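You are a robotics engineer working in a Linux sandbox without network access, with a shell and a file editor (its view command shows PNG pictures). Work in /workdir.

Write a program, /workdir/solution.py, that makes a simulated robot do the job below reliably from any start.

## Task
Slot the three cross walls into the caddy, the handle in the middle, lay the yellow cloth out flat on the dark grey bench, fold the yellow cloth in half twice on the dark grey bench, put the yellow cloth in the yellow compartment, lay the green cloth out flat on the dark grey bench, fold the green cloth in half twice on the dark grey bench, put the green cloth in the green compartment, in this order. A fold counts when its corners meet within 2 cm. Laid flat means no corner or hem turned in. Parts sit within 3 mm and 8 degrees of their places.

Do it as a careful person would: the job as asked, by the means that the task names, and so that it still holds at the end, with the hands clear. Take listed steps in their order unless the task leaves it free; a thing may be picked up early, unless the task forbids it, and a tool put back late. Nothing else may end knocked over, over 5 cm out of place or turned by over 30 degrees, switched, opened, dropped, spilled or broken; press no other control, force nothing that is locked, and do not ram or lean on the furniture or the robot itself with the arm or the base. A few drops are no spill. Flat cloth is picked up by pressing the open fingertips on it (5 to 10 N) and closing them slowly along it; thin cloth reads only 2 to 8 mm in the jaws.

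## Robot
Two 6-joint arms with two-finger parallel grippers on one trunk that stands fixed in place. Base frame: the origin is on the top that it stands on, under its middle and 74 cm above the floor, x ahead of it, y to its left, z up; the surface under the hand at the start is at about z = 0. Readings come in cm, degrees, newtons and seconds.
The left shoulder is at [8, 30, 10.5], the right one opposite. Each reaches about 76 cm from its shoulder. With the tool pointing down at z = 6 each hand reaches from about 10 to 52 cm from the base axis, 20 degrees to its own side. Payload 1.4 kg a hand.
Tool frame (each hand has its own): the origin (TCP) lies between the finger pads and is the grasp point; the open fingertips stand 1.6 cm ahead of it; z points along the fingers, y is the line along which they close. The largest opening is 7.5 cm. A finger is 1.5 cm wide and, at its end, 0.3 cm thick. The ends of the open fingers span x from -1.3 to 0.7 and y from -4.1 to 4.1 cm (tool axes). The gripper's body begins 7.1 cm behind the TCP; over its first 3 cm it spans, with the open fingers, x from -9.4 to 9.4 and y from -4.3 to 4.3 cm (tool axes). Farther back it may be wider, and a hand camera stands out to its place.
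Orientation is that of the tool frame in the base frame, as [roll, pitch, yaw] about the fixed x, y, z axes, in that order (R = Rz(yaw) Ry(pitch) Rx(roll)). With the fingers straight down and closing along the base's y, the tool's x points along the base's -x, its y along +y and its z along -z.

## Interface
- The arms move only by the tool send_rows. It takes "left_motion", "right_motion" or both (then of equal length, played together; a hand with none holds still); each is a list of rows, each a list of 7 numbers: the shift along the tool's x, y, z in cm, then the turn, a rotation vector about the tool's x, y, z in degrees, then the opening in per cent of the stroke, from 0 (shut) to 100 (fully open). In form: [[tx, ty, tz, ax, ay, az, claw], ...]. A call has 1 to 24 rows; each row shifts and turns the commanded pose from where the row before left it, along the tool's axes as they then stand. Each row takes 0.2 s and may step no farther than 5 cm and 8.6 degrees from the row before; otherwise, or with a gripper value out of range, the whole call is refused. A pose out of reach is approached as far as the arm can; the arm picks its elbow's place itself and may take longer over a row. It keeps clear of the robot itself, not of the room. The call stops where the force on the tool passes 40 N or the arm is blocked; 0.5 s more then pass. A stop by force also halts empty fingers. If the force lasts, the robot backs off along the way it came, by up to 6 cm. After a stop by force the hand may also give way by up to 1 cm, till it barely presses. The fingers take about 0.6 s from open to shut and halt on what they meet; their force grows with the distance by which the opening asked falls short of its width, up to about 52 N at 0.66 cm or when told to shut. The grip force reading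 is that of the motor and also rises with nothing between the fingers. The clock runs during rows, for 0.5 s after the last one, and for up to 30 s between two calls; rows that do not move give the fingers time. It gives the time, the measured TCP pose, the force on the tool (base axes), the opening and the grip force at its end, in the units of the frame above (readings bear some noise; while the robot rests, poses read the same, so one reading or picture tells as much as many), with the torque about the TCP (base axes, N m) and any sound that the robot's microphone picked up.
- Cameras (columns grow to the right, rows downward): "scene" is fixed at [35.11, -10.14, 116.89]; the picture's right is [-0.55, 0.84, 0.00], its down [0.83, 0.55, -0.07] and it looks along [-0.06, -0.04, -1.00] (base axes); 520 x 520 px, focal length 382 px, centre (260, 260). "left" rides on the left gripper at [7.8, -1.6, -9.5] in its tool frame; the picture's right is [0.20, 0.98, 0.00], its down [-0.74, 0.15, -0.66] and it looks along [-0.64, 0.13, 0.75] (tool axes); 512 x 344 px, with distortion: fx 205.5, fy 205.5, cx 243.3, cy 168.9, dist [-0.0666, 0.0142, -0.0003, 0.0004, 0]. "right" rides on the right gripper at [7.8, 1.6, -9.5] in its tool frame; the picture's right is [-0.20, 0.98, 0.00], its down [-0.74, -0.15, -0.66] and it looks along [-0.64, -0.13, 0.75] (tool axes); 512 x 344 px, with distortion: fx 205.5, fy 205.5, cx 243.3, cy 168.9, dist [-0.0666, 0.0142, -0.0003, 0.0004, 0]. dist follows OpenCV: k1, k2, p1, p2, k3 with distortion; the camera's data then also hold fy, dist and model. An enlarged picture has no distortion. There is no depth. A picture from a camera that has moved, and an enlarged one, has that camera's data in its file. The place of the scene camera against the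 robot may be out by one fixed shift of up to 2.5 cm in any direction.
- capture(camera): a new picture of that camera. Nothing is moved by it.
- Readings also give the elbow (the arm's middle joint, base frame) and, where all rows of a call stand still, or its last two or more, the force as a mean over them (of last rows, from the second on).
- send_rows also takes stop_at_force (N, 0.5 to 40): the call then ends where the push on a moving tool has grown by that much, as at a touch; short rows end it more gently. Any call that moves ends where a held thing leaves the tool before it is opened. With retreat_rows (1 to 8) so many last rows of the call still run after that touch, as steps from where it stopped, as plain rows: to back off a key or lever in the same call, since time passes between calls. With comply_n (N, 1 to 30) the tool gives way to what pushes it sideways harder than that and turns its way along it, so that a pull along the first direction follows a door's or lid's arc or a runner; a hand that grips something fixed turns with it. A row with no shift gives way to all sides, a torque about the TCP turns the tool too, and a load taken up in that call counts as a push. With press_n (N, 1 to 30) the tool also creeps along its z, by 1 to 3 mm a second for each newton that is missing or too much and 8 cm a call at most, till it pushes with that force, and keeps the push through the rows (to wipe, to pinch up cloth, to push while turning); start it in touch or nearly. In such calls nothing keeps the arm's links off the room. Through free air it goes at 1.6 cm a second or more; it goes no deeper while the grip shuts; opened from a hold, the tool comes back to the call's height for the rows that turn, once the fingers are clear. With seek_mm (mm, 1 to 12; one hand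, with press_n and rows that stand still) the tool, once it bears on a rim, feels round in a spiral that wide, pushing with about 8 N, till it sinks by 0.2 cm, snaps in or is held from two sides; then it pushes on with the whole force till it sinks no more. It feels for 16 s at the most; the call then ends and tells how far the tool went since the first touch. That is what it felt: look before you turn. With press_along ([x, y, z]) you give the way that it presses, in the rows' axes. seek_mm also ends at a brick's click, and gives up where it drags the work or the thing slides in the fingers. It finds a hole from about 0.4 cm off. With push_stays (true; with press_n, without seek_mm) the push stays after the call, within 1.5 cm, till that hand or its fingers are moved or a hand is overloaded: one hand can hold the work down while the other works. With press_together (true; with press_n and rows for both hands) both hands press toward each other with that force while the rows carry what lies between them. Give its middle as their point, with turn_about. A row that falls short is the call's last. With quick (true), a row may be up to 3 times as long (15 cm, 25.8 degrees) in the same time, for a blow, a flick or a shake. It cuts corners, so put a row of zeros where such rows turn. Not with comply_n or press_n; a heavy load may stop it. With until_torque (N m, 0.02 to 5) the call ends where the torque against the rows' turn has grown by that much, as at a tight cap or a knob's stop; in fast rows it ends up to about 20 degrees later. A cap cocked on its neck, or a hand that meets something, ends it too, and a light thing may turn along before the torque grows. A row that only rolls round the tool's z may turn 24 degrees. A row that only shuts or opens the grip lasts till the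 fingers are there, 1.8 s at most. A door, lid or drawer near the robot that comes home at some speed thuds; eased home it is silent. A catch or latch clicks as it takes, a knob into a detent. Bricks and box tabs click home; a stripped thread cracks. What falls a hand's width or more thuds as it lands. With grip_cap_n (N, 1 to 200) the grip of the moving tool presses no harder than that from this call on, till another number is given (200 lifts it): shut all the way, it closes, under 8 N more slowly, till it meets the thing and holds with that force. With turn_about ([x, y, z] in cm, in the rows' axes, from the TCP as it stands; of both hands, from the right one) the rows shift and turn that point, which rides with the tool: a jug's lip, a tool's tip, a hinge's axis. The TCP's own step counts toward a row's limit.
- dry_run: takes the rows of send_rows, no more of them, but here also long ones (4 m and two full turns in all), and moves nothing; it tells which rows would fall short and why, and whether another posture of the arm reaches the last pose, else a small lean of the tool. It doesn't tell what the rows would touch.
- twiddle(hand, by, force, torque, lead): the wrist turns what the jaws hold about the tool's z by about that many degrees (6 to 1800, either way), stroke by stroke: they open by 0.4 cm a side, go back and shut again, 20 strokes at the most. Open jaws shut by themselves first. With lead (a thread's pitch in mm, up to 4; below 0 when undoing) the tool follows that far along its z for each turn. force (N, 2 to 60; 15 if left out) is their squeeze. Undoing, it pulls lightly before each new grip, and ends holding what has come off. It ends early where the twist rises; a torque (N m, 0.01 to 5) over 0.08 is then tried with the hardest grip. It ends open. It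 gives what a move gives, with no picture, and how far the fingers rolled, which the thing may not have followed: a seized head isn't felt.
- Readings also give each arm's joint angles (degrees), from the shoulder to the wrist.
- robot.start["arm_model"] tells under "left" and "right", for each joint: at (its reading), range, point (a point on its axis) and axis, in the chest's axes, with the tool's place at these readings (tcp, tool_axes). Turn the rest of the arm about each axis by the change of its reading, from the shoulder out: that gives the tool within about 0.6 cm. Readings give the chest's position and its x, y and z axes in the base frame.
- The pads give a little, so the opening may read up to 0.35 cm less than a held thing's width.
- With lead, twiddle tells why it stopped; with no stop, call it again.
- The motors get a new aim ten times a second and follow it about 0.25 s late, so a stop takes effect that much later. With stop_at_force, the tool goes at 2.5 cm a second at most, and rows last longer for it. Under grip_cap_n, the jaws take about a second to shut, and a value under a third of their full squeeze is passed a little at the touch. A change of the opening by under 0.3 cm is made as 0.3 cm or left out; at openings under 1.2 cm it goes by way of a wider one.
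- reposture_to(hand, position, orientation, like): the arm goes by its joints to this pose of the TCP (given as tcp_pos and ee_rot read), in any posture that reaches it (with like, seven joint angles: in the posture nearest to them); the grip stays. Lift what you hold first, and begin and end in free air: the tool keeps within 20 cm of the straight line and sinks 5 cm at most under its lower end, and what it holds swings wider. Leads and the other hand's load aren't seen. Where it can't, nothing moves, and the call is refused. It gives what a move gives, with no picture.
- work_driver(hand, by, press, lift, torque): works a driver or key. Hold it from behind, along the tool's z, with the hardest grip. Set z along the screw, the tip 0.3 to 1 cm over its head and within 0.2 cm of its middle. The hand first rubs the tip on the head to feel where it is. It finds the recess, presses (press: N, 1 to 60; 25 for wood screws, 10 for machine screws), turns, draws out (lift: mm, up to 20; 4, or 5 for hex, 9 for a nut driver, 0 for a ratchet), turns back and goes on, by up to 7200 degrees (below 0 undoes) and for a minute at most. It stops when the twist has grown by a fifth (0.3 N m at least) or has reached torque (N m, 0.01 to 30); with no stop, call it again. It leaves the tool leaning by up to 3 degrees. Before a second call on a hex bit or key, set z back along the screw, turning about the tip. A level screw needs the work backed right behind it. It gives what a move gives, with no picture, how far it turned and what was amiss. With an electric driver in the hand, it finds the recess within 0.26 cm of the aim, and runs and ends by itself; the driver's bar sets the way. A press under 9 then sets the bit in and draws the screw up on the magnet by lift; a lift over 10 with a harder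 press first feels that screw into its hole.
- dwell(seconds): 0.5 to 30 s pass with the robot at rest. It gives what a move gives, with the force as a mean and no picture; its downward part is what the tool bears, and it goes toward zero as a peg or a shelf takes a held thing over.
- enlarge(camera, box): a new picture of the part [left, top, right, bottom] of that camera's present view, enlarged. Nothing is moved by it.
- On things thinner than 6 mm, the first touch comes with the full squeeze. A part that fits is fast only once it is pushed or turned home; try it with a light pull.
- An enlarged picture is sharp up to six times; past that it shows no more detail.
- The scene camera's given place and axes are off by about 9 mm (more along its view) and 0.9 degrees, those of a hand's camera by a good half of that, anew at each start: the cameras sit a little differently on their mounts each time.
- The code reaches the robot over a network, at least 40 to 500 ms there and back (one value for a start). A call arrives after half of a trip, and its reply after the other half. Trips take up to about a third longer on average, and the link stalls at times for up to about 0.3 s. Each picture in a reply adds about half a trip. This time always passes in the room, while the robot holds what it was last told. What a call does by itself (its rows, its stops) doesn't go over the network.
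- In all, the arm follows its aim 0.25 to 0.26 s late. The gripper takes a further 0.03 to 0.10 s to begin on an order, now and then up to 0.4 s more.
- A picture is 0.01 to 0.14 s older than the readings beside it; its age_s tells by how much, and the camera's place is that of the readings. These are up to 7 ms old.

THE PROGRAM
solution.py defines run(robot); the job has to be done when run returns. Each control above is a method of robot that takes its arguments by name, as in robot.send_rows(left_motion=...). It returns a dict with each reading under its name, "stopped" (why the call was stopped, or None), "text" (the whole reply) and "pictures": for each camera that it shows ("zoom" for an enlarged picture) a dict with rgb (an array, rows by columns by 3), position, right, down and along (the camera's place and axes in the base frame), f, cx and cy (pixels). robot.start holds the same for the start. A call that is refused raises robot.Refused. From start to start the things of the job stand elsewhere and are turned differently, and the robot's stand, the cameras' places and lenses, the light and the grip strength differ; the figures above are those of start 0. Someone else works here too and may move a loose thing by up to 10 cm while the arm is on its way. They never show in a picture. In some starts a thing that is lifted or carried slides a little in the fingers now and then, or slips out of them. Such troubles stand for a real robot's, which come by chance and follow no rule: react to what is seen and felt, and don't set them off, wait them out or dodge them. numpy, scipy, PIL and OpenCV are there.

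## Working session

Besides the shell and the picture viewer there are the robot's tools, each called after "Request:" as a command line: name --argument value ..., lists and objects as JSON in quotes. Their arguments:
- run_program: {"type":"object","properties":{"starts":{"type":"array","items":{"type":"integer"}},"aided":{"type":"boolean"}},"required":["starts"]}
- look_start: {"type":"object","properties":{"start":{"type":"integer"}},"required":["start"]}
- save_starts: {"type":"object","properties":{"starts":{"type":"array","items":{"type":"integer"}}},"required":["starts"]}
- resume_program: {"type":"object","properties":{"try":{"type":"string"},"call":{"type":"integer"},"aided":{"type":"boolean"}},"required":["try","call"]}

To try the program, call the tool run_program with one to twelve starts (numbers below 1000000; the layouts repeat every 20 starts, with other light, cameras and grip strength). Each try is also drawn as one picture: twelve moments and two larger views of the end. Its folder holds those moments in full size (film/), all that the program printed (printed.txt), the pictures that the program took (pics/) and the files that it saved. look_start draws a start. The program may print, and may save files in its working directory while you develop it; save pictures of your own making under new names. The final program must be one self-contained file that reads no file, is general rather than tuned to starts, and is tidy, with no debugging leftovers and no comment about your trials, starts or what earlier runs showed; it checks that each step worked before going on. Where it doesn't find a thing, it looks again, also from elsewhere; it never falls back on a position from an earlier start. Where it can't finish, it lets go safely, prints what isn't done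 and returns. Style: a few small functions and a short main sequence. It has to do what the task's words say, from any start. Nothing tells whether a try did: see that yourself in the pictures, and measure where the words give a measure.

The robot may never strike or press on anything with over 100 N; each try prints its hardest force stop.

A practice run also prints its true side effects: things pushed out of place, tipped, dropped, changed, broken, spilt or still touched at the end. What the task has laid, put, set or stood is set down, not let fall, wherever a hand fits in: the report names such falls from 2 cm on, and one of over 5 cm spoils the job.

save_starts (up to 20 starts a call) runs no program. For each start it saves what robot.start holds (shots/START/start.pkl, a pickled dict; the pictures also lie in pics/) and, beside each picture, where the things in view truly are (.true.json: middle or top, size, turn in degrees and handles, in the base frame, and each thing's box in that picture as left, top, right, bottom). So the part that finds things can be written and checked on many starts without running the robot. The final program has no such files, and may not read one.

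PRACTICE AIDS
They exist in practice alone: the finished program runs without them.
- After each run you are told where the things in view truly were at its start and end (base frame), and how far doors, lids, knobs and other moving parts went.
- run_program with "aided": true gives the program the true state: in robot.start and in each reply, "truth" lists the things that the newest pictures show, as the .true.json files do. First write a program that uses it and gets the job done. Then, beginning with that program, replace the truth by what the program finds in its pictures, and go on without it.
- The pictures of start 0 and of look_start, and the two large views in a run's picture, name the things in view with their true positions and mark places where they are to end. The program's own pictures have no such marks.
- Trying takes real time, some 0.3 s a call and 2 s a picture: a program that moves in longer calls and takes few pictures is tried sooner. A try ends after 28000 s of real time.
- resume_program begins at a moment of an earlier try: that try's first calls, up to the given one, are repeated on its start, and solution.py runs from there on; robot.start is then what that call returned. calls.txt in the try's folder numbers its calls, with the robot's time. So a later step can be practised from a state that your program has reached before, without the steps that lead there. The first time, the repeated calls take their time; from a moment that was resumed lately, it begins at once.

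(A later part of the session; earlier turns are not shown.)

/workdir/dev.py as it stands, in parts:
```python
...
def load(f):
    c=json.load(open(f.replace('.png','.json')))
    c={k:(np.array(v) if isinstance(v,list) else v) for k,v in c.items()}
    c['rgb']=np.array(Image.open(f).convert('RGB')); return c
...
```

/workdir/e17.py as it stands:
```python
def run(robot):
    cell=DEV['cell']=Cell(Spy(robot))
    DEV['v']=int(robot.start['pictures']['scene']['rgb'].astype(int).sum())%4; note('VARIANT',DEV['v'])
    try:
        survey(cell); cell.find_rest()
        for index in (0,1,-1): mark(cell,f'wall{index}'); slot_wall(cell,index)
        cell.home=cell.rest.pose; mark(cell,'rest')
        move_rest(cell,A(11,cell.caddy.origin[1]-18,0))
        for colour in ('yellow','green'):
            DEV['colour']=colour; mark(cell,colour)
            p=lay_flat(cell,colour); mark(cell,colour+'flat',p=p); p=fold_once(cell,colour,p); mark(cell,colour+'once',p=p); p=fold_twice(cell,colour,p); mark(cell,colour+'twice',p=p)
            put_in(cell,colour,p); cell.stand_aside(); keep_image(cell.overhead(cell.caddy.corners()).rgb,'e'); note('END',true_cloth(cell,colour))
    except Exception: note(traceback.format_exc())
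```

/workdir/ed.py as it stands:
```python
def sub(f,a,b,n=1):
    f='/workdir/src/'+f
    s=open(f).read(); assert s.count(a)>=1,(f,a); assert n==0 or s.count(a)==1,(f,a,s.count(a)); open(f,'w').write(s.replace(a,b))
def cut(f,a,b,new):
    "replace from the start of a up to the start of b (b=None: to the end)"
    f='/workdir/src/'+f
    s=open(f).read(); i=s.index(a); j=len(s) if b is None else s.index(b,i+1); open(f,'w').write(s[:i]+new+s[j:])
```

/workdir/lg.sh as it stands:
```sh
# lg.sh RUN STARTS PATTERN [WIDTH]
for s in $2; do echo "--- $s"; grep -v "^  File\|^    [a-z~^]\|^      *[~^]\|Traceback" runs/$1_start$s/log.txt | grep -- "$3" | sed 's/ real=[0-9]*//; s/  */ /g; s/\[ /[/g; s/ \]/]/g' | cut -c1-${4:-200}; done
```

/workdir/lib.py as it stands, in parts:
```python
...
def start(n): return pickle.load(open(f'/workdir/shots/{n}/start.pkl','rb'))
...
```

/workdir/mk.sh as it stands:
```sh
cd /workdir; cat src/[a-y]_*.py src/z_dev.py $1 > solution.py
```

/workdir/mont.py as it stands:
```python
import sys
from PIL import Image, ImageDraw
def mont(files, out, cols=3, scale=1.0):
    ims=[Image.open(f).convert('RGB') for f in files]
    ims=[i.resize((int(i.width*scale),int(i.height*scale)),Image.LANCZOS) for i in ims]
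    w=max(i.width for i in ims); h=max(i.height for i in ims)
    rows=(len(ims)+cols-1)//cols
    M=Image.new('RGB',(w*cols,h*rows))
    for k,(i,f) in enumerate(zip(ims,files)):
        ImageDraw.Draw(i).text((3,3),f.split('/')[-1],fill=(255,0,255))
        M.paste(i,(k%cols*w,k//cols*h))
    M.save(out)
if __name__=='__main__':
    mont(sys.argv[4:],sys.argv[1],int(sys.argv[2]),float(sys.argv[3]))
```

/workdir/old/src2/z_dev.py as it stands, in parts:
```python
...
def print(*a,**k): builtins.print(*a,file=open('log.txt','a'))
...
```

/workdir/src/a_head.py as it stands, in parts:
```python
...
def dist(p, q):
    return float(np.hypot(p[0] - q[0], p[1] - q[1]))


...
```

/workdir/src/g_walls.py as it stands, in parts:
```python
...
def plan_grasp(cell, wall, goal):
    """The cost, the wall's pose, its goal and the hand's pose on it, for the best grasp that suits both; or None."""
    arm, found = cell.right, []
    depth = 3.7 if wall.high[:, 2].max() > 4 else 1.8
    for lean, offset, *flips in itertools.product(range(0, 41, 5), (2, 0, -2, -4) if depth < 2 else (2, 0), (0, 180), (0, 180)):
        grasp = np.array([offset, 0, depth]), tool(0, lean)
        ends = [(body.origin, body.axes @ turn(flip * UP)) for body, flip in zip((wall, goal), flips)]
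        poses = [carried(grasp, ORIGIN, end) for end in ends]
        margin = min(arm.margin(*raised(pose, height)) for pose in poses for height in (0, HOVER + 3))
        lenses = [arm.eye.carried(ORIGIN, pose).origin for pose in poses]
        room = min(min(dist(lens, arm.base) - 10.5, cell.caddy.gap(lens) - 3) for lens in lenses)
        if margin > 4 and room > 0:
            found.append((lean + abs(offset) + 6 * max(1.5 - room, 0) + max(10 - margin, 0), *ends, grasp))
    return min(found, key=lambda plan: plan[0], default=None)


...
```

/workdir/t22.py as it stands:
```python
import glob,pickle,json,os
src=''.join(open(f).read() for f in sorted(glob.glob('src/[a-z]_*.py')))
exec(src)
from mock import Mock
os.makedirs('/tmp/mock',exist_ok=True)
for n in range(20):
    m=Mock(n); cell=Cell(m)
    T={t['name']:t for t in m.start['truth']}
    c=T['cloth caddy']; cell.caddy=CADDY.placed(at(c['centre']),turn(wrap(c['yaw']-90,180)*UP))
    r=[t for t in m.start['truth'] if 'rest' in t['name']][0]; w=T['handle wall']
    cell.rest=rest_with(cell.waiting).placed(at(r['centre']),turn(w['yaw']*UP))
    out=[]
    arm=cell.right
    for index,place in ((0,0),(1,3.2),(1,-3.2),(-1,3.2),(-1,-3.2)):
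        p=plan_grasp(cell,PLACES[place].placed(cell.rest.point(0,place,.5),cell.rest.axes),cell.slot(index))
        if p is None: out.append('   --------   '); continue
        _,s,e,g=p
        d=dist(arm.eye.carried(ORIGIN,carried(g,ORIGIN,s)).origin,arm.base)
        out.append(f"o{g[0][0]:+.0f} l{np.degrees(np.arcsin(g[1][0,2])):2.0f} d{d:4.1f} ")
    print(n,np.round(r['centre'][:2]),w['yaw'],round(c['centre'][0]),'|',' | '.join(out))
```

```bash
cd /workdir; PYTHONPATH=. python3 - <<'E'
from ed import *
sub('g_walls.py',"dist(lens, arm.base) - 10.5,","dist(lens, arm.base) - 9.8,")
sub('g_walls.py',"6 * max(1.5 - room, 0)","6 * max(2 - room, 0)")
E
python3 t22.py | sed -n '5p;9p;13p'; grep "== slot" runs/036_start4/log.txt; bash mk.sh e17.py; python3 mock.py 4 900
```

```text
4 [ 23. -24.] -143.0 26 | o+2 l10 d10.4  |    --------    |    --------    | o+0 l 0 d11.9  | o+2 l 0 d11.5 
8 [ 22. -15.] -157.0 26 | o+0 l10 d14.1  | o+0 l30 d 9.9  | o-4 l25 d13.3  | o-2 l 0 d12.0  | o-2 l 0 d16.2 
12 [ 30. -25.] -157.0 26 | o+0 l10 d14.6  | o+0 l30 d13.2  | o+0 l30 d11.6  | o-2 l 0 d15.4  | o-2 l 0 d14.0 
== slot 0 place 0 grasp [2.  0.  3.7] lean 15
== slot 1 place -3.2 grasp [0.  0.  1.8] lean 35
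3 -0.4] w=0.4
  slid r t=280.2 c=190 real=11 tip=[ 30.55 -16.89  -0.51] d=[-0.01 -0.1  -0.51] dR=[-1.1  0.7 -0.5] F=[ 0.8 -0.3 -0.4] w=0.4
  see yellow at [ 36.18 -61.73] 1.7 size [29.45 28.4 ] area 678 TRUE open 1.0 top 0.3 d [28.1 28.2 28.3 28.4 39.6 40.3] corners [ 51.  -75.2   0.1] [ 49.6 -47.1   0.1] [ 21.2 -48.2   0.1] [ 22.7 -76.3   0.3] err [3.5 0.2 0.1 0.1]
 slide [ 36.18 -61.73   0.  ] -> [ 32.   -28.09   0.  ] by -10 cost -8 path [ 32.85 -50.82   0.  ] [ 30.56 -16.78   0.  ]
  on r t=300.4 c=199 real=12 tip=[ 32.41 -50.78  -1.58] d=[-0.44  0.04 -1.58] dR=[1.1 0.9 0.5] F=[ 0.8 -0.3 -0.4] w=0.4
  slid r t=307.4 c=201 real=12 tip=[ 30.55 -16.89  -0.51] d=[-0.01 -0.1  -0.51] dR=[-1.1  0.7 -0.5] F=[ 0.8 -0.3 -0.4] w=0.4
Traceback (most recent call last):
  File "<string>", line 1291, in run
  File "<string>", line 1168, in lay_flat
Trouble: the yellow cloth could not be laid flat
```

```bash
cd /workdir; PYTHONPATH=. python3 - <<'E'
from ed import *
sub('g_walls.py',"6 * max(2 - room, 0)","10 * max(2 - room, 0)")
E
python3 t22.py | sed -n '5p;9p;13p'; bash mk.sh e17.py; python3 mock.py 8 300; python3 - <<'E'
import pickle
for n in range(20):
    s=pickle.load(open(f'shots/{n}/start.pkl','rb')); print(n,int(s['pictures']['scene']['rgb'].astype(int).sum())%4,end='; ')
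E
```

```text
4 [ 23. -24.] -143.0 26 | o+2 l10 d10.4  |    --------    |    --------    | o+0 l 0 d11.9  | o+2 l 0 d11.5 
8 [ 22. -15.] -157.0 26 | o+0 l10 d14.1  | o+0 l30 d 9.9  | o-4 l25 d13.3  | o-2 l 0 d12.0  | o-2 l 0 d16.2 
12 [ 30. -25.] -157.0 26 | o+0 l10 d14.6  | o+0 l30 d13.2  | o+0 l30 d11.6  | o-2 l 0 d15.4  | o-2 l 0 d14.0 
0.2] w=0.4
  slid r t=307.8 c=201 real=11 tip=[ 30.41 -17.13  -0.49] d=[-0.01 -0.03 -0.49] dR=[-0.9  0.8 -0.5] F=[-0.3  0.2  0.2] w=0.4
Traceback (most recent call last):
  File "<string>", line 1291, in run
  File "<string>", line 1168, in lay_flat
Trouble: the yellow cloth could not be laid flat


0 1; 1 1; 2 1; 3 2; 4 0; 5 2; 6 0; 7 3; 8 2; 9 1; 10 3; 11 1; 12 2; 13 2; 14 2; 15 2; 16 2; 17 2; 18 2; 19 2; 
```

Request:
run_program --starts '[3,4,15,0,7,10,6,9]' --aided true

```text
start 3: the program ran to its end; ended at 258 s after 206 calls; force stops 0; side effects: caddy end0 is still touched; picture: runs/037_start3/film.png
truly, at the start (base frame, cm): end wall middle [26.5, -19.2, 2.3], turned 162.0 degrees; handle wall middle [27.4, -16.2, 3.6], turned 162.0 degrees; end wall middle [28.4, -13.1, 2.3], turned 162.0 degrees; yellow cloth middle [43.9, -64.1, 0.0], its own corners [[55.8, -81.0, 0.1], [58.3, -53.3, -3.7], [32.8, -47.8, 0.1], [27.9, -75.6, 0.1]], 100% lying open; yellow compartment top [40.4, 5.5, 0.5], turned 90.0 degrees; green cloth middle [14.5, -67.4, 0.0], its own corners [[28.9, -82.1, 0.1], [29.3, -54.0, 0.1], [0.9, -53.2, 0.1], [0.6, -81.3, 0.1]], 100% lying open; green compartment top [21.6, 5.5, 0.5], turned 90.0 degrees; wall rest middle [27.4, -16.2, 0.8], turned 72.0 degrees; cloth caddy middle [31.0, 5.5, 2.0], turned 90.0 degrees
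truly, at the end (base frame, cm): end wall middle [49.7, 5.3, 5.6], turned -89.0 degrees; handle wall middle [32.4, 5.5, 3.6], turned -89.0 degrees; end wall middle [28.7, -12.5, 2.3], turned 162.0 degrees; yellow cloth middle [43.9, -64.1, 0.0], its own corners [[55.8, -81.0, 0.1], [58.3, -53.3, -3.7], [32.8, -47.8, 0.1], [27.9, -75.6, 0.1]], 100% lying open; dark grey bench top [18.5, -29.0, 0.0], turned 90.0 degrees; yellow compartment top [41.8, 5.7, 0.5], turned 91.0 degrees; green cloth middle [14.5, -67.4, 0.0], its own corners [[28.9, -82.1, 0.1], [29.3, -54.0, 0.1], [0.9, -53.2, 0.1], [0.6, -81.3, 0.1]], 100% lying open; green compartment top [23.0, 5.4, 0.5], turned 91.0 degrees; cloth caddy middle [32.4, 5.6, 2.0], turned 91.0 degrees; wall rest middle [27.7, -15.5, 0.8], turned 72.0 degrees; wipes carton middle [-8.0, 24.0, 5.5], turned 86.0 degrees

start 4: the program ran to its end; ended at 348 s after 205 calls; force stops 0; side effects: yellow cloth is still touched; picture: runs/037_start4/film.png
truly, at the start (base frame, cm): end wall middle [25.0, -26.5, 2.3], turned -143.0 degrees; handle wall middle [23.1, -24.0, 3.6], turned -143.0 degrees; end wall middle [21.2, -21.4, 2.3], turned -143.0 degrees; yellow cloth middle [36.0, -59.9, 0.1], its own corners [[51.4, -73.6, 0.1], [49.8, -45.5, 0.1], [21.4, -46.7, 0.1], [23.1, -74.8, 0.3]], 100% lying open; yellow compartment top [35.4, 5.5, 0.5], turned 90.0 degrees; green cloth middle [8.8, -65.7, 0.1], its own corners [[23.9, -79.7, 0.1], [22.9, -51.7, 0.2], [-5.5, -52.2, 0.1], [-4.4, -80.3, 0.1]], 100% lying open; green compartment top [16.6, 5.5, 0.5], turned 90.0 degrees; wall rest middle [23.1, -24.0, 0.8], turned 127.0 degrees; cloth caddy middle [26.0, 5.5, 2.0], turned 90.0 degrees
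truly, at the end (base frame, cm): end wall middle [44.9, 5.7, 2.3], turned -90.0 degrees; handle wall middle [26.1, 5.7, 3.6], turned -90.0 degrees; end wall middle [7.3, 5.6, 2.3], turned -90.0 degrees; yellow cloth middle [31.9, -20.1, 1.2], its own corners [[32.9, -30.2, 0.1], [38.2, -27.9, 0.1], [42.9, -18.7, 0.1], [40.3, -22.1, 0.4]], 30% lying open; dark grey bench top [13.5, -29.0, 0.0], turned 90.0 degrees; yellow compartment top [35.5, 5.6, 0.5], turned 90.0 degrees; green cloth middle [8.8, -65.7, 0.0], its own corners [[23.9, -79.7, 0.1], [22.8, -51.6, 0.1], [-5.5, -52.2, 0.1], [-4.4, -80.3, 0.1]], 100% lying open; green compartment top [16.7, 5.6, 0.5], turned 90.0 degrees; wall rest middle [10.4, -12.4, 0.8], turned 119.0 degrees; cloth caddy middle [26.1, 5.6, 2.0], turned 90.0 degrees

start 15: the program ran to its end; ended at 104 s after 56 calls; force stops 0; side effects: none; picture: runs/037_start15/film.png
truly, at the start (base frame, cm): end wall middle [33.8, -19.9, 2.3], turned -171.0 degrees; handle wall middle [33.3, -16.8, 3.6], turned -171.0 degrees; end wall middle [32.8, -13.6, 2.3], turned -171.0 degrees; yellow cloth middle [41.2, -69.5, 0.1], its own corners [[56.9, -82.9, 0.1], [54.7, -54.8, 0.1], [26.4, -56.6, 0.1], [28.6, -84.6, 0.3]], 100% lying open; dark grey bench top [18.5, -29.0, 0.0], turned 90.0 degrees; yellow compartment top [40.4, 5.5, 0.5], turned 90.0 degrees; green cloth middle [10.8, -62.6, 0.0], its own corners [[18.2, -81.9, 0.1], [29.6, -56.2, 0.1], [3.9, -44.2, 0.1], [-7.5, -70.0, 0.1]], 100% lying open; green compartment top [21.6, 5.5, 0.5], turned 90.0 degrees; wall rest middle [33.3, -16.8, 0.8], turned 99.0 degrees; cloth caddy middle [31.0, 5.5, 2.0], turned 90.0 degrees
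truly, at the end (base frame, cm): end wall middle [32.7, -20.5, 2.3], turned -111.0 degrees; handle wall middle [31.0, 5.4, 3.6], turned -90.0 degrees; end wall middle [26.7, -18.3, 2.3], turned -111.0 degrees; yellow cloth middle [41.2, -69.5, 0.1], its own corners [[56.9, -82.9, 0.1], [54.7, -54.8, 0.1], [26.4, -56.6, 0.1], [28.6, -84.6, 0.3]], 100% lying open; dark grey bench top [18.5, -29.0, 0.0], turned 90.0 degrees; yellow compartment top [40.4, 5.5, 0.5], turned 90.0 degrees; green cloth middle [10.8, -62.6, 0.0], its own corners [[18.2, -81.9, 0.1], [29.6, -56.2, 0.1], [3.9, -44.2, 0.1], [-7.5, -70.0, 0.1]], 100% lying open; green compartment top [21.6, 5.5, 0.5], turned 90.0 degrees; wall rest middle [29.8, -19.3, 0.8], turned 159.0 degrees; cloth caddy middle [31.0, 5.5, 2.0], turned 90.0 degrees; wipes carton middle [-8.0, 24.0, 5.5], turned 86.0 degrees

start 0: the program ran to its end; ended at 248 s after 152 calls; force stops 0; side effects: yellow cloth is still touched; picture: runs/037_start0/film.png
truly, at the start (base frame, cm): end wall middle [27.3, -18.4, 2.3], turned 165.0 degrees; handle wall middle [28.1, -15.3, 3.6], turned 165.0 degrees; end wall middle [28.9, -12.2, 2.3], turned 165.0 degrees; yellow cloth middle [43.2, -65.6, 0.0], its own corners [[59.5, -76.8, -2.7], [54.6, -49.3, 0.1], [26.7, -54.8, 0.1], [32.8, -82.3, 0.3]], 100% lying open; dark grey bench top [18.5, -29.0, 0.0], turned 90.0 degrees; yellow compartment top [40.4, 5.5, 0.5], turned 90.0 degrees; green cloth middle [15.8, -65.2, 0.1], its own corners [[25.3, -83.5, 0.1], [33.9, -56.8, 0.1], [7.1, -47.6, 0.1], [-1.6, -74.4, 0.1]], 100% lying open; green compartment top [21.6, 5.5, 0.5], turned 90.0 degrees; wall rest middle [28.1, -15.3, 0.8], turned 75.0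 degrees; cloth caddy middle [31.0, 5.5, 2.0], turned 90.0 degrees
truly, at the end (base frame, cm): end wall middle [49.8, 5.5, 2.3], turned -90.0 degrees; handle wall middle [31.0, 5.4, 3.6], turned -90.0 degrees; end wall middle [12.2, 5.5, 2.3], turned -90.0 degrees; yellow cloth middle [33.2, -22.5, 0.7], its own corners [[30.6, -38.9, 0.1], [46.2, -15.5, 0.1], [45.6, -13.0, 0.1], [31.2, -36.8, 0.1]], 50% lying open; dark grey bench top [18.5, -29.0, 0.0], turned 90.0 degrees; yellow compartment top [40.4, 5.5, 0.5], turned 90.0 degrees; green cloth middle [15.8, -65.1, 0.0], its own corners [[25.3, -83.5, 0.1], [33.8, -56.6, 0.1], [7.1, -47.6, 0.1], [-1.6, -74.4, 0.1]], 100% lying open; green compartment top [21.6, 5.5, 0.5], turned 90.0 degrees; cloth caddy middle [31.0, 5.5, 2.0], turned 90.0 degrees; wall rest middle [11.0, -12.6, 0.8], turned 119.0 degrees

start 7: the program ran to its end; ended at 250 s after 151 calls; force stops 0; side effects: yellow cloth is still touched; picture: runs/037_start7/film.png
truly, at the start (base frame, cm): end wall middle [27.3, -17.7, 2.3], turned -145.0 degrees; handle wall middle [25.5, -15.1, 3.6], turned -145.0 degrees; end wall middle [23.7, -12.5, 2.3], turned -145.0 degrees; yellow cloth middle [35.9, -66.9, 0.1], its own corners [[48.9, -82.9, 0.1], [51.8, -54.9, 0.1], [23.7, -51.5, 0.1], [20.8, -79.5, 0.3]], 100% lying open; dark grey bench top [13.5, -29.0, 0.0], turned 90.0 degrees; yellow compartment top [35.4, 5.5, 0.5], turned 90.0 degrees; green cloth middle [10.4, -60.7, 0.1], its own corners [[24.0, -76.2, 0.1], [25.9, -48.1, 0.1], [-2.4, -45.8, 0.1], [-4.2, -73.8, 0.1]], 100% lying open; green compartment top [16.6, 5.5, 0.5], turned 90.0 degrees; wall rest middle [25.5, -15.1, 0.8], turned 125.0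 degrees; cloth caddy middle [26.0, 5.5, 2.0], turned 90.0 degrees
truly, at the end (base frame, cm): end wall middle [7.2, 5.4, 2.3], turned -90.0 degrees; handle wall middle [26.0, 5.4, 3.6], turned -90.0 degrees; end wall middle [44.8, 5.4, 2.3], turned -90.0 degrees; yellow cloth middle [32.9, -22.4, 0.4], its own corners [[30.5, -38.2, 0.1], [46.0, -14.9, 0.2], [46.2, -14.8, 0.1], [29.8, -37.5, 0.1]], 51% lying open; dark grey bench top [13.5, -29.0, 0.0], turned 90.0 degrees; yellow compartment top [35.4, 5.4, 0.5], turned 90.0 degrees; green cloth middle [10.4, -60.7, 0.0], its own corners [[24.1, -76.1, 0.1], [25.8, -48.0, 0.1], [-2.4, -45.8, 0.1], [-4.2, -73.9, 0.1]], 100% lying open; green compartment top [16.6, 5.4, 0.5], turned 90.0 degrees; cloth caddy middle [26.0, 5.4, 2.0], turned 90.0 degrees; wall rest middle [10.3, -12.6, 0.8], turned 119.0 degrees

start 10: the program ran to its end; ended at 64 s after 41 calls; force stops 0; side effects: none; picture: runs/037_start10/film.png
truly, at the start (base frame, cm): end wall middle [29.4, -23.1, 2.3], turned 174.0 degrees; handle wall middle [29.7, -19.9, 3.6], turned 174.0 degrees; end wall middle [30.1, -16.8, 2.3], turned 174.0 degrees; yellow cloth middle [39.0, -66.0, 0.0], its own corners [[52.2, -81.9, 0.1], [53.2, -54.0, -3.0], [26.7, -50.7, 0.1], [24.0, -78.7, 0.3]], 100% lying open; dark grey bench top [13.5, -29.0, 0.0], turned 90.0 degrees; yellow compartment top [35.4, 5.5, 0.5], turned 90.0 degrees; green cloth middle [12.1, -60.5, 0.1], its own corners [[24.0, -77.3, 0.2], [28.8, -49.6, 0.1], [1.0, -44.3, 0.1], [-3.8, -72.0, 0.1]], 100% lying open; green compartment top [16.6, 5.5, 0.5], turned 90.0 degrees; wall rest middle [29.7, -19.9, 0.8], turned 84.0 degrees; cloth caddy middle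 [26.0, 5.5, 2.0], turned 90.0 degrees
truly, at the end (base frame, cm): end wall middle [29.4, -22.8, 2.3], turned 174.0 degrees; handle wall middle [26.0, 5.4, 3.6], turned -90.0 degrees; end wall middle [30.1, -16.5, 2.3], turned 174.0 degrees; yellow cloth middle [39.0, -66.0, 0.0], its own corners [[52.2, -81.9, 0.1], [53.2, -54.0, -3.0], [26.7, -50.7, 0.1], [24.0, -78.7, 0.3]], 100% lying open; yellow compartment top [35.4, 5.5, 0.5], turned 90.0 degrees; green cloth middle [12.1, -60.5, 0.1], its own corners [[24.0, -77.3, 0.2], [28.8, -49.6, 0.1], [1.0, -44.3, 0.1], [-3.8, -72.0, 0.1]], 100% lying open; green compartment top [16.6, 5.5, 0.5], turned 90.0 degrees; cloth caddy middle [26.0, 5.5, 2.0], turned 90.0 degrees; wall rest middle [29.8, -19.6, 0.8], turned 84.0 degrees; wipes carton middle [-13.0, 24.0, 5.5], turned 86.0 degrees

start 6: the program ran to its end; ended at 262 s after 160 calls; force stops 0; side effects: yellow cloth is still touched; picture: runs/037_start6/film.png
truly, at the start (base frame, cm): end wall middle [26.0, -22.8, 2.3], turned 165.0 degrees; handle wall middle [26.8, -19.7, 3.6], turned 165.0 degrees; end wall middle [27.6, -16.6, 2.3], turned 165.0 degrees; yellow cloth middle [35.5, -66.4, 0.0], its own corners [[47.2, -83.4, 0.1], [52.4, -55.7, 0.1], [24.5, -50.1, 0.1], [19.4, -77.7, 0.1]], 100% lying open; dark grey bench top [13.5, -29.0, 0.0], turned 90.0 degrees; yellow compartment top [35.4, 5.5, 0.5], turned 90.0 degrees; green cloth middle [9.3, -65.5, 0.1], its own corners [[21.0, -82.5, 0.1], [26.2, -54.8, 0.1], [-1.6, -49.2, 0.1], [-6.8, -76.8, 0.1]], 100% lying open; green compartment top [16.6, 5.5, 0.5], turned 90.0 degrees; wall rest middle [26.8, -19.7, 0.8], turned 75.0 degrees; cloth caddy middle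 [26.0, 5.5, 2.0], turned 90.0 degrees
truly, at the end (base frame, cm): end wall middle [44.8, 5.7, 2.3], turned -90.0 degrees; handle wall middle [26.0, 5.5, 3.6], turned -90.0 degrees; end wall middle [7.2, 5.4, 2.3], turned -90.0 degrees; yellow cloth middle [33.3, -22.9, 0.4], its own corners [[30.8, -38.8, 0.2], [46.5, -15.4, 0.2], [46.4, -15.3, 0.1], [30.3, -38.0, 0.1]], 51% lying open; dark grey bench top [13.5, -29.0, 0.0], turned 90.0 degrees; yellow compartment top [35.4, 5.6, 0.5], turned 90.0 degrees; green cloth middle [9.3, -65.5, 0.0], its own corners [[21.1, -82.5, 0.1], [26.1, -54.7, 0.1], [-1.6, -49.2, 0.1], [-6.8, -76.8, 0.1]], 100% lying open; green compartment top [16.6, 5.5, 0.5], turned 90.0 degrees; cloth caddy middle [26.0, 5.6, 2.0], turned 90.0 degrees; wall rest middle [12.0, -12.3, 0.8], turned 119.0 degrees

start 9: the program ran to its end; ended at 256 s after 151 calls; force stops 0; side effects: yellow cloth is still touched; picture: runs/037_start9/film.png
truly, at the start (base frame, cm): end wall middle [23.6, -17.8, 2.3], turned -176.0 degrees; handle wall middle [23.4, -14.6, 3.6], turned -176.0 degrees; end wall middle [23.2, -11.4, 2.3], turned -176.0 degrees; yellow cloth middle [38.0, -60.6, 0.0], its own corners [[48.3, -78.5, 0.1], [53.4, -51.4, -3.7], [28.5, -43.4, 0.1], [21.0, -70.5, 0.1]], 100% lying open; dark grey bench top [13.5, -29.0, 0.0], turned 90.0 degrees; yellow compartment top [35.4, 5.5, 0.5], turned 90.0 degrees; green cloth middle [13.1, -61.0, 0.1], its own corners [[27.7, -75.6, 0.1], [27.8, -47.5, 0.2], [-0.6, -46.9, 0.1], [-0.7, -75.0, 0.1]], 100% lying open; green compartment top [16.6, 5.5, 0.5], turned 90.0 degrees; wall rest middle [23.4, -14.6, 0.8], turned 94.0 degrees; cloth caddy middle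 [26.0, 5.5, 2.0], turned 90.0 degrees
truly, at the end (base frame, cm): end wall middle [44.7, 5.5, 2.3], turned -90.0 degrees; handle wall middle [25.9, 5.4, 3.6], turned -90.0 degrees; end wall middle [7.1, 5.6, 2.3], turned -90.0 degrees; yellow cloth middle [33.2, -22.2, 0.5], its own corners [[30.9, -38.0, 0.1], [46.2, -14.6, 0.2], [46.3, -14.4, 0.1], [30.4, -37.3, 0.1]], 50% lying open; dark grey bench top [13.5, -29.0, 0.0], turned 90.0 degrees; yellow compartment top [35.3, 5.5, 0.5], turned 90.0 degrees; green cloth middle [13.1, -61.0, 0.0], its own corners [[27.7, -75.6, 0.1], [27.7, -47.4, 0.1], [-0.6, -46.9, 0.1], [-0.7, -75.0, 0.1]], 100% lying open; green compartment top [16.5, 5.5, 0.5], turned 90.0 degrees; cloth caddy middle [25.9, 5.5, 2.0], turned 90.0 degrees; wall rest middle [11.3, -12.5, 0.8], turned 119.0 degrees
```

```bash
cd /workdir; for s in 3 4 15 0 7 10 6 9; do echo "--- $s"; grep -v "^  File\|^    [a-z~^]\|^      *[~^]\|Traceback" runs/037_start$s/log.txt | tail -4 | sed 's/ real=[0-9]*//; s/  */ /g; s/\[ /[/g; s/ \]/]/g' | cut -c1-260; done
```

```text
--- 3
 stuck drift -0.29 true [0. 0.07 0.35] yaw 0 tilt 0 z [0.9, 4.4] caddy [32.4, 5.6] 91.0
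 locate share 0.14 moved [1.79 2.01 0.24] [-0.09 -0.3 4.07]
<run_path>.Lost: a part is not where it was

--- 4
 STOP 203 stopped in row 3 (right hand): the held thing left the tool; the commanded pose is now the measured one
 (at([place[0] + RUN, -12], 18), angle, 20), (place + [RUN, 0, 18], angle, 20), over=2)
<run_path>.Slipped: stopped in row 3 (right hand): the held thing left the tool; the commanded pose is now the measured one

--- 15
 gripped r t=94.9 c=52 tip=[38.83 -15.76 0.75] d=[0.24 0.27 0.01] dR=[0.7 -0.4 0.1] F=[-0.6 0.3 2.1] w=1.52
 locate share 0.61 moved [0.07 -0.1 -0.] [0.01 0.48 0.08]
<run_path>.Trouble: no grasp suits both the rest and the slot

--- 0
 hung TRUE open 0.17 top 16.0 d [2. 2.3 26. 27.8 28.1 29.9] corners [37.4 -44.3 3.5] [53.1 -21. 3.6] [53.5 -19.2 4.3] [38. -42.2 2.9]
 TEXT 150 ["right hand out of reach, approached as far as the arm can: row 22 (row 22: the arm would meet the robot's body; short by 0.8 cm and 1.0 degrees)"]
<run_path>.Stopped: a pose was out of reach

--- 7
 hung TRUE open 0.19 top 15.9 d [0.6 2.9 27.7 27.9 28.2 28.4] corners [37.8 -43.8 3.3] [54.3 -20.9 3.5] [52.2 -19.3 2.3] [37.8 -43.2 3.2]
 TEXT 149 ["right hand out of reach, approached as far as the arm can: row 23 (row 23: the arm would meet the robot's body; short by 0.6 cm and 1.0 degrees)"]
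<run_path>.Stopped: a pose was out of reach

--- 10
 locate share 0.48 moved [-0.01 0.08 0.34] [0.43 0.22 -0.07]
 shares 0.12 0.45 moved [-0.09 -0.01 -0.21] [-0. 1.18 -0.]
<run_path>.Lost: the wall is not to be seen

--- 6
 hung TRUE open 0.18 top 15.9 d [0.7 2.3 27.6 27.8 28.2 28.5] corners [37.7 -44.5 3.4] [53.3 -21. 2.9] [51.8 -19.8 1.7] [37.7 -43.8 3.3]
 TEXT 158 ["right hand out of reach, approached as far as the arm can: row 23 (row 23: the arm would meet the robot's body; short by 0.9 cm and 1.0 degrees)"]
<run_path>.Stopped: a pose was out of reach

--- 9
 hung TRUE open 0.18 top 16.1 d [0.7 2.6 27.6 27.9 28.2 28.5] corners [38.1 -43.9 3.4] [54. -20.7 3.9] [52.3 -19.2 2.7] [38.2 -43.3 3.1]
 TEXT 149 ["right hand out of reach, approached as far as the arm can: row 23 (row 23: the arm would meet the robot's body; short by 0.9 cm and 1.0 degrees)"]
<run_path>.Stopped: a pose was out of reach
```

```bash
cd /workdir; bash lg.sh 037 3 "==\|align\|half\|sunk\|stuck\|shares\|survey\|mouth" 210 | head -70
```

```text
--- 3
survey share 0.65 [0.65 0.6 0.5 0.62 0.62 0.61] misfits [1.24 0.9 1.84 0.94 0.44 1.4] caddy [29.23 5.51 0.] 0.22
== slot 0 place 0 grasp [0. 0. 3.7] lean 10
 shares 0.62 0.56 moved [-0.52 0. 0.11] [0. 0.58 -0.04]
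 align off [1.02 0.02 2.54] true [0. -0.9 6.7] yaw 0 tilt 2 z [6.9, 13.8] caddy [31.0, 5.5] 90.0
 shares 0.64 0.64 moved [-0.11 0. 0.16] [0. -0.11 -0.01]
 align off [0.01 0.08 0.11] true [-0.1 0. 4.7] yaw 0 tilt 0 z [5.1, 11.4] caddy [31.0, 5.5] 90.0
 mouth r t=62.0 c=34 tip=[29.32 6.09 6.07] d=[0.1 -0.14 -0.2] dR=[-0.3 -0.3 0.2] F=[2.6 5.1 1.7] w=0.42
 half down r t=65.6 c=35 tip=[29.21 6.25 5.08] d=[-0. 0.01 -0.1] dR=[0.2 -0.1 0.1] F=[2.5 3.5 0.7] w=0.42
 shares 0.69 0.41 moved [-0.04 0. -0.13] [0. 0. 0.02]
 half off [0.02 0. 0.7] [-0.02 0. 0.67] true [0. -0.1 0.6] yaw 0 tilt 0 z [1.1, 7.4] caddy [31.0, 5.5] 90.0
 shares 0.69 0.66 moved [0.13 0. -0.3] [0. -0.29 0.03]
 sunk -0.03 0.23 [0.14 0. 0.1] true [0. -0.1 0.] yaw 0 tilt 0 z [0.5, 6.7] caddy [31.0, 5.5] 90.0
== slot 1 place -3.2 grasp [-4. 0. 1.8] lean 35
 shares 0.52 0.57 moved [-0.97 0. 0.15] [-0. -0.35 -0.07]
 align off [1.62 0.71 1.9] true [-0.5 -1.6 6.05] yaw 0 tilt 3 z [6.2, 10.4] caddy [31.0, 5.5] 90.0
 shares 0.55 0.62 moved [-0.1 0. -0.05] [0. 0.1 -0.12]
 align off [0.2 0.69 0.97] true [0.6 -0.2 5.45] yaw 0 tilt 1 z [5.8, 9.5] caddy [31.0, 5.5] 90.0
 align off [0.03 0.21 0.04] true [-0.2 0.1 4.55] yaw 1 tilt 0 z [5.0, 8.6] caddy [31.0, 5.5] 90.0
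 align off [0.07 0.2 0.56] true [0.2 0.1 5.05] yaw 0 tilt 1 z [5.5, 9.1] caddy [31.0, 5.5] 90.0
 mouth r t=114.0 c=70 tip=[48.3 2.7 3.77] d=[-0.07 -0.06 -0.62] dR=[-0.5 0.6 -0.2] F=[7.1 3.7 0.5] w=0.39
 half down r t=117.5 c=71 tip=[48.91 3.12 4.79] d=[0.55 0.36 1.5] dR=[1.2 -2. 0.1] F=[5.4 2.4 6.7] w=0.39
 stuck drift -0.35 true [0.8 0.1 2.55] yaw 0 tilt 2 z [3.0, 6.7] caddy [31.0, 5.5] 90.0
 shares 0.57 0.51 moved [-0.49 0.01 -0.32] [-0. 1.34 0.]
 align off [0.41 0.39 1.23] true [-0.1 -0.2 5.75] yaw 0 tilt 1 z [6.1, 9.9] caddy [31.0, 5.5] 90.0
 shares 0.56 0.64 moved [0.4 0.01 0.26] [-0. -0.66 -0.09]
 align off [0.36 0.13 0.43] true [-0.2 0.4 4.85] yaw 0 tilt 1 z [5.3, 9.0] caddy [31.0, 5.5] 90.0
 align off [0.12 0.28 0.03] true [-0.2 0.2 4.55] yaw 1 tilt 0 z [5.1, 8.6] caddy [31.0, 5.5] 90.0
 align off [0.1 0.23 0.04] true [-0.1 0.1 4.65] yaw 1 tilt 0 z [5.1, 8.6] caddy [31.0, 5.5] 90.0
 align off [0.21 0.12 0.67] true [-0. -0.1 3.95] yaw 0 tilt 1 z [4.4, 8.0] caddy [31.0, 5.5] 90.0
 mouth r t=141.2 c=96 tip=[48.09 2.75 3.9] d=[0.08 -0.06 -0.58] dR=[-0.5 0.5 -0.1] F=[6.8 3. 0.] w=0.39
 half down r t=144.7 c=97 tip=[48.11 2.88 2.62] d=[0.09 0.07 -0.76] dR=[-0.1 0.1 -0.1] F=[5.9 2.9 1.4] w=0.39
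 shares 0.25 0.51 moved [0.59 -0. 1.09] [-0. 1.23 -0.]
 half off [0.66 0. 1.46] [0.66 -0. 1.23] true [-0.1 -0.1 0.25] yaw 0 tilt 0 z [0.7, 4.3] caddy [31.1, 5.5] 90.0
 shares 0.25 0.50 moved [0.55 -0. 0.48] [-0. 1.33 0.]
 sunk 1.03 0.74 [0.56 -0. 0.88] true [-0.1 -0.1 0.05] yaw 0 tilt 0 z [0.5, 4.0] caddy [31.1, 5.5] 90.0
 shares 0.23 0.63 moved [1.14 -0. 1.08] [-0. -1.95 -0.01]
 sunk 1.13 1.85 [1.14 -0. 1.48] true [-0. 0.3 0.55] yaw 0 tilt 3 z [0.5, 5.1] caddy [31.0, 5.5] 90.0
 shares 0.27 0.51 moved [0.66 0. 0.5] [-0. 1.2 0.]
 sunk 1.05 0.76 [0.66 0. 0.9] true [-0. 0. 0.05] yaw 0 tilt 0 z [0.5, 4.0] caddy [31.1, 5.5] 90.0
 shares 0.23 0.57 moved [0.8 -0. 0.56] [-0. 1.23 -0.]
 sunk 1.09 0.83 [0.81 -0. 0.96] true [0. 0.2 0.05] yaw 0 tilt 0 z [0.5, 4.0] caddy [31.2, 5.6] 90.0
 stuck drift -0.30 true [0. 0.07 0.15] yaw -1 tilt 1 z [0.6, 4.2] caddy [31.4, 5.6] 91.0
 shares 0.51 0.49 moved [-0.12 0.01 -0.41] [-0. -0.03 0.]
 align off [0.23 0.22 0.75] true [-0.3 -0.32 5.25] yaw 0 tilt 0 z [5.8, 9.3] caddy [31.4, 5.7] 91.0
 shares 0.48 0.62 moved [0.34 0.01 0.13] [0. -0.4 0.03]
 align off [0.04 0.26 0.28] true [-0.2 -0.12 4.25] yaw 0 tilt 1 z [4.7, 8.3] caddy [31.4, 5.7] 91.0
 align off [0.18 0.24 1.24] true [-0.2 -0.32 3.45] yaw 0 tilt 2 z [3.8, 7.5] caddy [31.4, 5.7] 91.0
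 align off [0.18 0.09 0.27] true [-0.1 -0.33 4.85] yaw 0 tilt 0 z [5.3, 8.8] caddy [31.4, 5.7] 91.0
 mouth r t=194.9 c=147 tip=[48.53 3.04 3.95] d=[-0.06 -0.06 -0.66] dR=[-0.3 0.6 -0.1] F=[7.4 3.8 1.] w=0.39
 half down r t=198.4 c=148 tip=[48.93 3.32 5.13] d=[0.33 0.22 1.61] dR=[1.1 -1.9 -0.] F=[6. 1.8 6.5] w=0.39
 stuck drift -0.35 true [0.4 0.06 2.55] yaw 0 tilt 2 z [2.9, 6.7] caddy [31.4, 5.6] 91.0
 shares 0.54 0.55 moved [-0.32 0.01 -0.04] [-0. 0.52 0.01]
 align off [0.42 0.11 1.09] true [-0.3 -0.42 5.55] yaw 0 tilt 0 z [6.0, 9.7] caddy [31.4, 5.6] 91.0
 shares 0.52 0.69 moved [0.29 0.01 0.05] [0. -0.32 0.1]
 align off [0.02 0.38 0.7] true [-0.3 -0.12 3.85] yaw 0 tilt 2 z [4.3, 8.0] caddy [31.4, 5.6] 91.0
 align off [0.07 1.07 1.99] true [-0.7 0.1 2.75] yaw 1 tilt 3 z [3.0, 7.0] caddy [31.4, 5.5] 90.0
 align off [0.21 0.32 1.18] true [0.3 0.3 5.55] yaw 1 tilt 1 z [6.0, 9.7] caddy [31.4, 5.5] 90.0
 align off [0.25 0.07 0.15] true [0.1 -0.1 4.35] yaw 1 tilt 0 z [4.8, 8.4] caddy [31.4, 5.5] 90.0
 mouth r t=220.7 c=172 tip=[48.57 2.78 3.94] d=[0.07 -0.11 -0.65] dR=[0. 0.2 -0.1] F=[7.1 3.9 1.] w=0.39
 half down r t=224.2 c=173 tip=[48.51 2.79 3.04] d=[0.01 -0.1 -0.44] dR=[-0.1 0.5 -0.3] F=[5.7 1.6 1.4] w=0.39
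 shares 0.24 0.47 moved [0.83 -0. 0.93] [-0. 1.37 -0.]
 half off [0.74 0. 1.63] [0.73 -0. 1.38] true [0. 0. 0.35] yaw 0 tilt 1 z [0.8, 4.4] caddy [31.4, 5.4] 90.0
 shares 0.25 0.48 moved [0.58 -0. 0.47] [-0. 1.27 0.]
 sunk 1.01 0.73 [0.58 -0. 0.87] true [0. 0. 0.05] yaw 0 tilt 0 z [0.5, 4.0] caddy [31.4, 5.4] 90.0
 shares 0.24 0.55 moved [0.71 -0. 0.49] [-0. 1.28 0.]
 sunk 1.03 0.75 [0.71 -0. 0.89] true [-0. 0.2 0.05] yaw 0 tilt 0 z [0.5, 4.0] caddy [31.5, 5.4] 90.0
 shares 0.26 0.58 moved [0.8 -0. 0.53] [-0. 1.18 -0.]
 sunk 1.07 0.81 [0.8 -0. 0.93] true [-0. 0.2 0.05] yaw 0 tilt 0 z [0.5, 4.0] caddy [32.0, 5.4] 90.0
 shares 0.24 0.57 moved [0.77 -0. 0.49] [-0. 1.21 0.]
```

```bash
cd /workdir; ls runs/037_start3/ | grep "^k" | sed -n '40,75p' | tr '\n' ' '; ls runs/037_start10 | grep "^k" | tr '\n' ' '
```

```text
k040_98.jpg k041_99.jpg k042_99.jpg k043_101.jpg k044_102.jpg k045_103.jpg k046_103.jpg k047_108.jpg k048_109.jpg k049_110.jpg k050_110.jpg k051_115.jpg k052_116.jpg k053_117.jpg k054_117.jpg k055_122.jpg k056_123.jpg k057_124.jpg k058_124.jpg k059_128.jpg k060_130.jpg k061_131.jpg k062_132.jpg k063_132.jpg k064_136.jpg k065_137.jpg k066_138.jpg k067_138.jpg k068_142.jpg k069_146.jpg k070_149.jpg k071_151.jpg k072_152.jpg k073_153.jpg k074_153.jpg k075_157.jpg k001_16.jpg k002_25.jpg k003_26.jpg k004_27.jpg k005_27.jpg k006_31.jpg k007_32.jpg k008_33.jpg k009_33.jpg k010_36.jpg k011_37.jpg k012_37.jpg k013_39.jpg k014_40.jpg k015_41.jpg k016_41.jpg 
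```

```bash
cd /workdir; python3 mont.py v/m.png 3 1 runs/037_start3/k040_98.jpg runs/037_start3/k041_99.jpg runs/037_start3/k042_99.jpg runs/037_start10/k014_40.jpg runs/037_start10/k015_41.jpg runs/037_start10/k016_41.jpg; bash lg.sh 037 10 "==\|align\|half\|sunk\|stuck\|shares\|survey\|mouth" 210
```

```text
--- 10
survey share 0.44 [0.49 0.45 0.35 0.45 0.45 0.55] misfits [1.11 1.36 0.58 0.81 0.55 0.96] caddy [26. 5.38 0.] 0.16
== slot 0 place 0 grasp [0. 0. 3.7] lean 5
 shares 0.33 0.42 moved [-0.39 -0. -0.2] [0. 0.22 -0.02]
 align off [0.87 0.33 3.12] true [-0.2 -0.5 7.6] yaw 0 tilt 1 z [7.9, 14.4] caddy [26.0, 5.5] 90.0
 shares 0.34 0.42 moved [-0.02 -0. 0.27] [0. 0.45 -0.07]
 align off [0.02 0.01 0.26] true [-0.1 -0.1 4.6] yaw 0 tilt 0 z [5.1, 11.4] caddy [26.0, 5.5] 90.0
 mouth r t=56.7 c=34 tip=[26.19 5.53 7.19] d=[0.13 -0.25 0.6] dR=[0.3 -0.6 0.] F=[0.6 2.5 1.6] w=0.41
 half down r t=60.1 c=35 tip=[26.01 5.83 5.79] d=[-0.04 0.05 0.3] dR=[0.3 -0.3 0.2] F=[1.5 2.9 0.9] w=0.41
 shares 0.32 0.33 moved [-0.22 0. 0.14] [-0. 1.51 -0.]
 half off [0.15 0. 1.54] [-0.14 0. 1.34] true [0. -0.1 1.2] yaw 0 tilt 1 z [1.6, 8.0] caddy [26.0, 5.5] 90.0
 shares 0.12 0.45 moved [-0.09 -0.01 -0.21] [-0. 1.18 -0.]
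```

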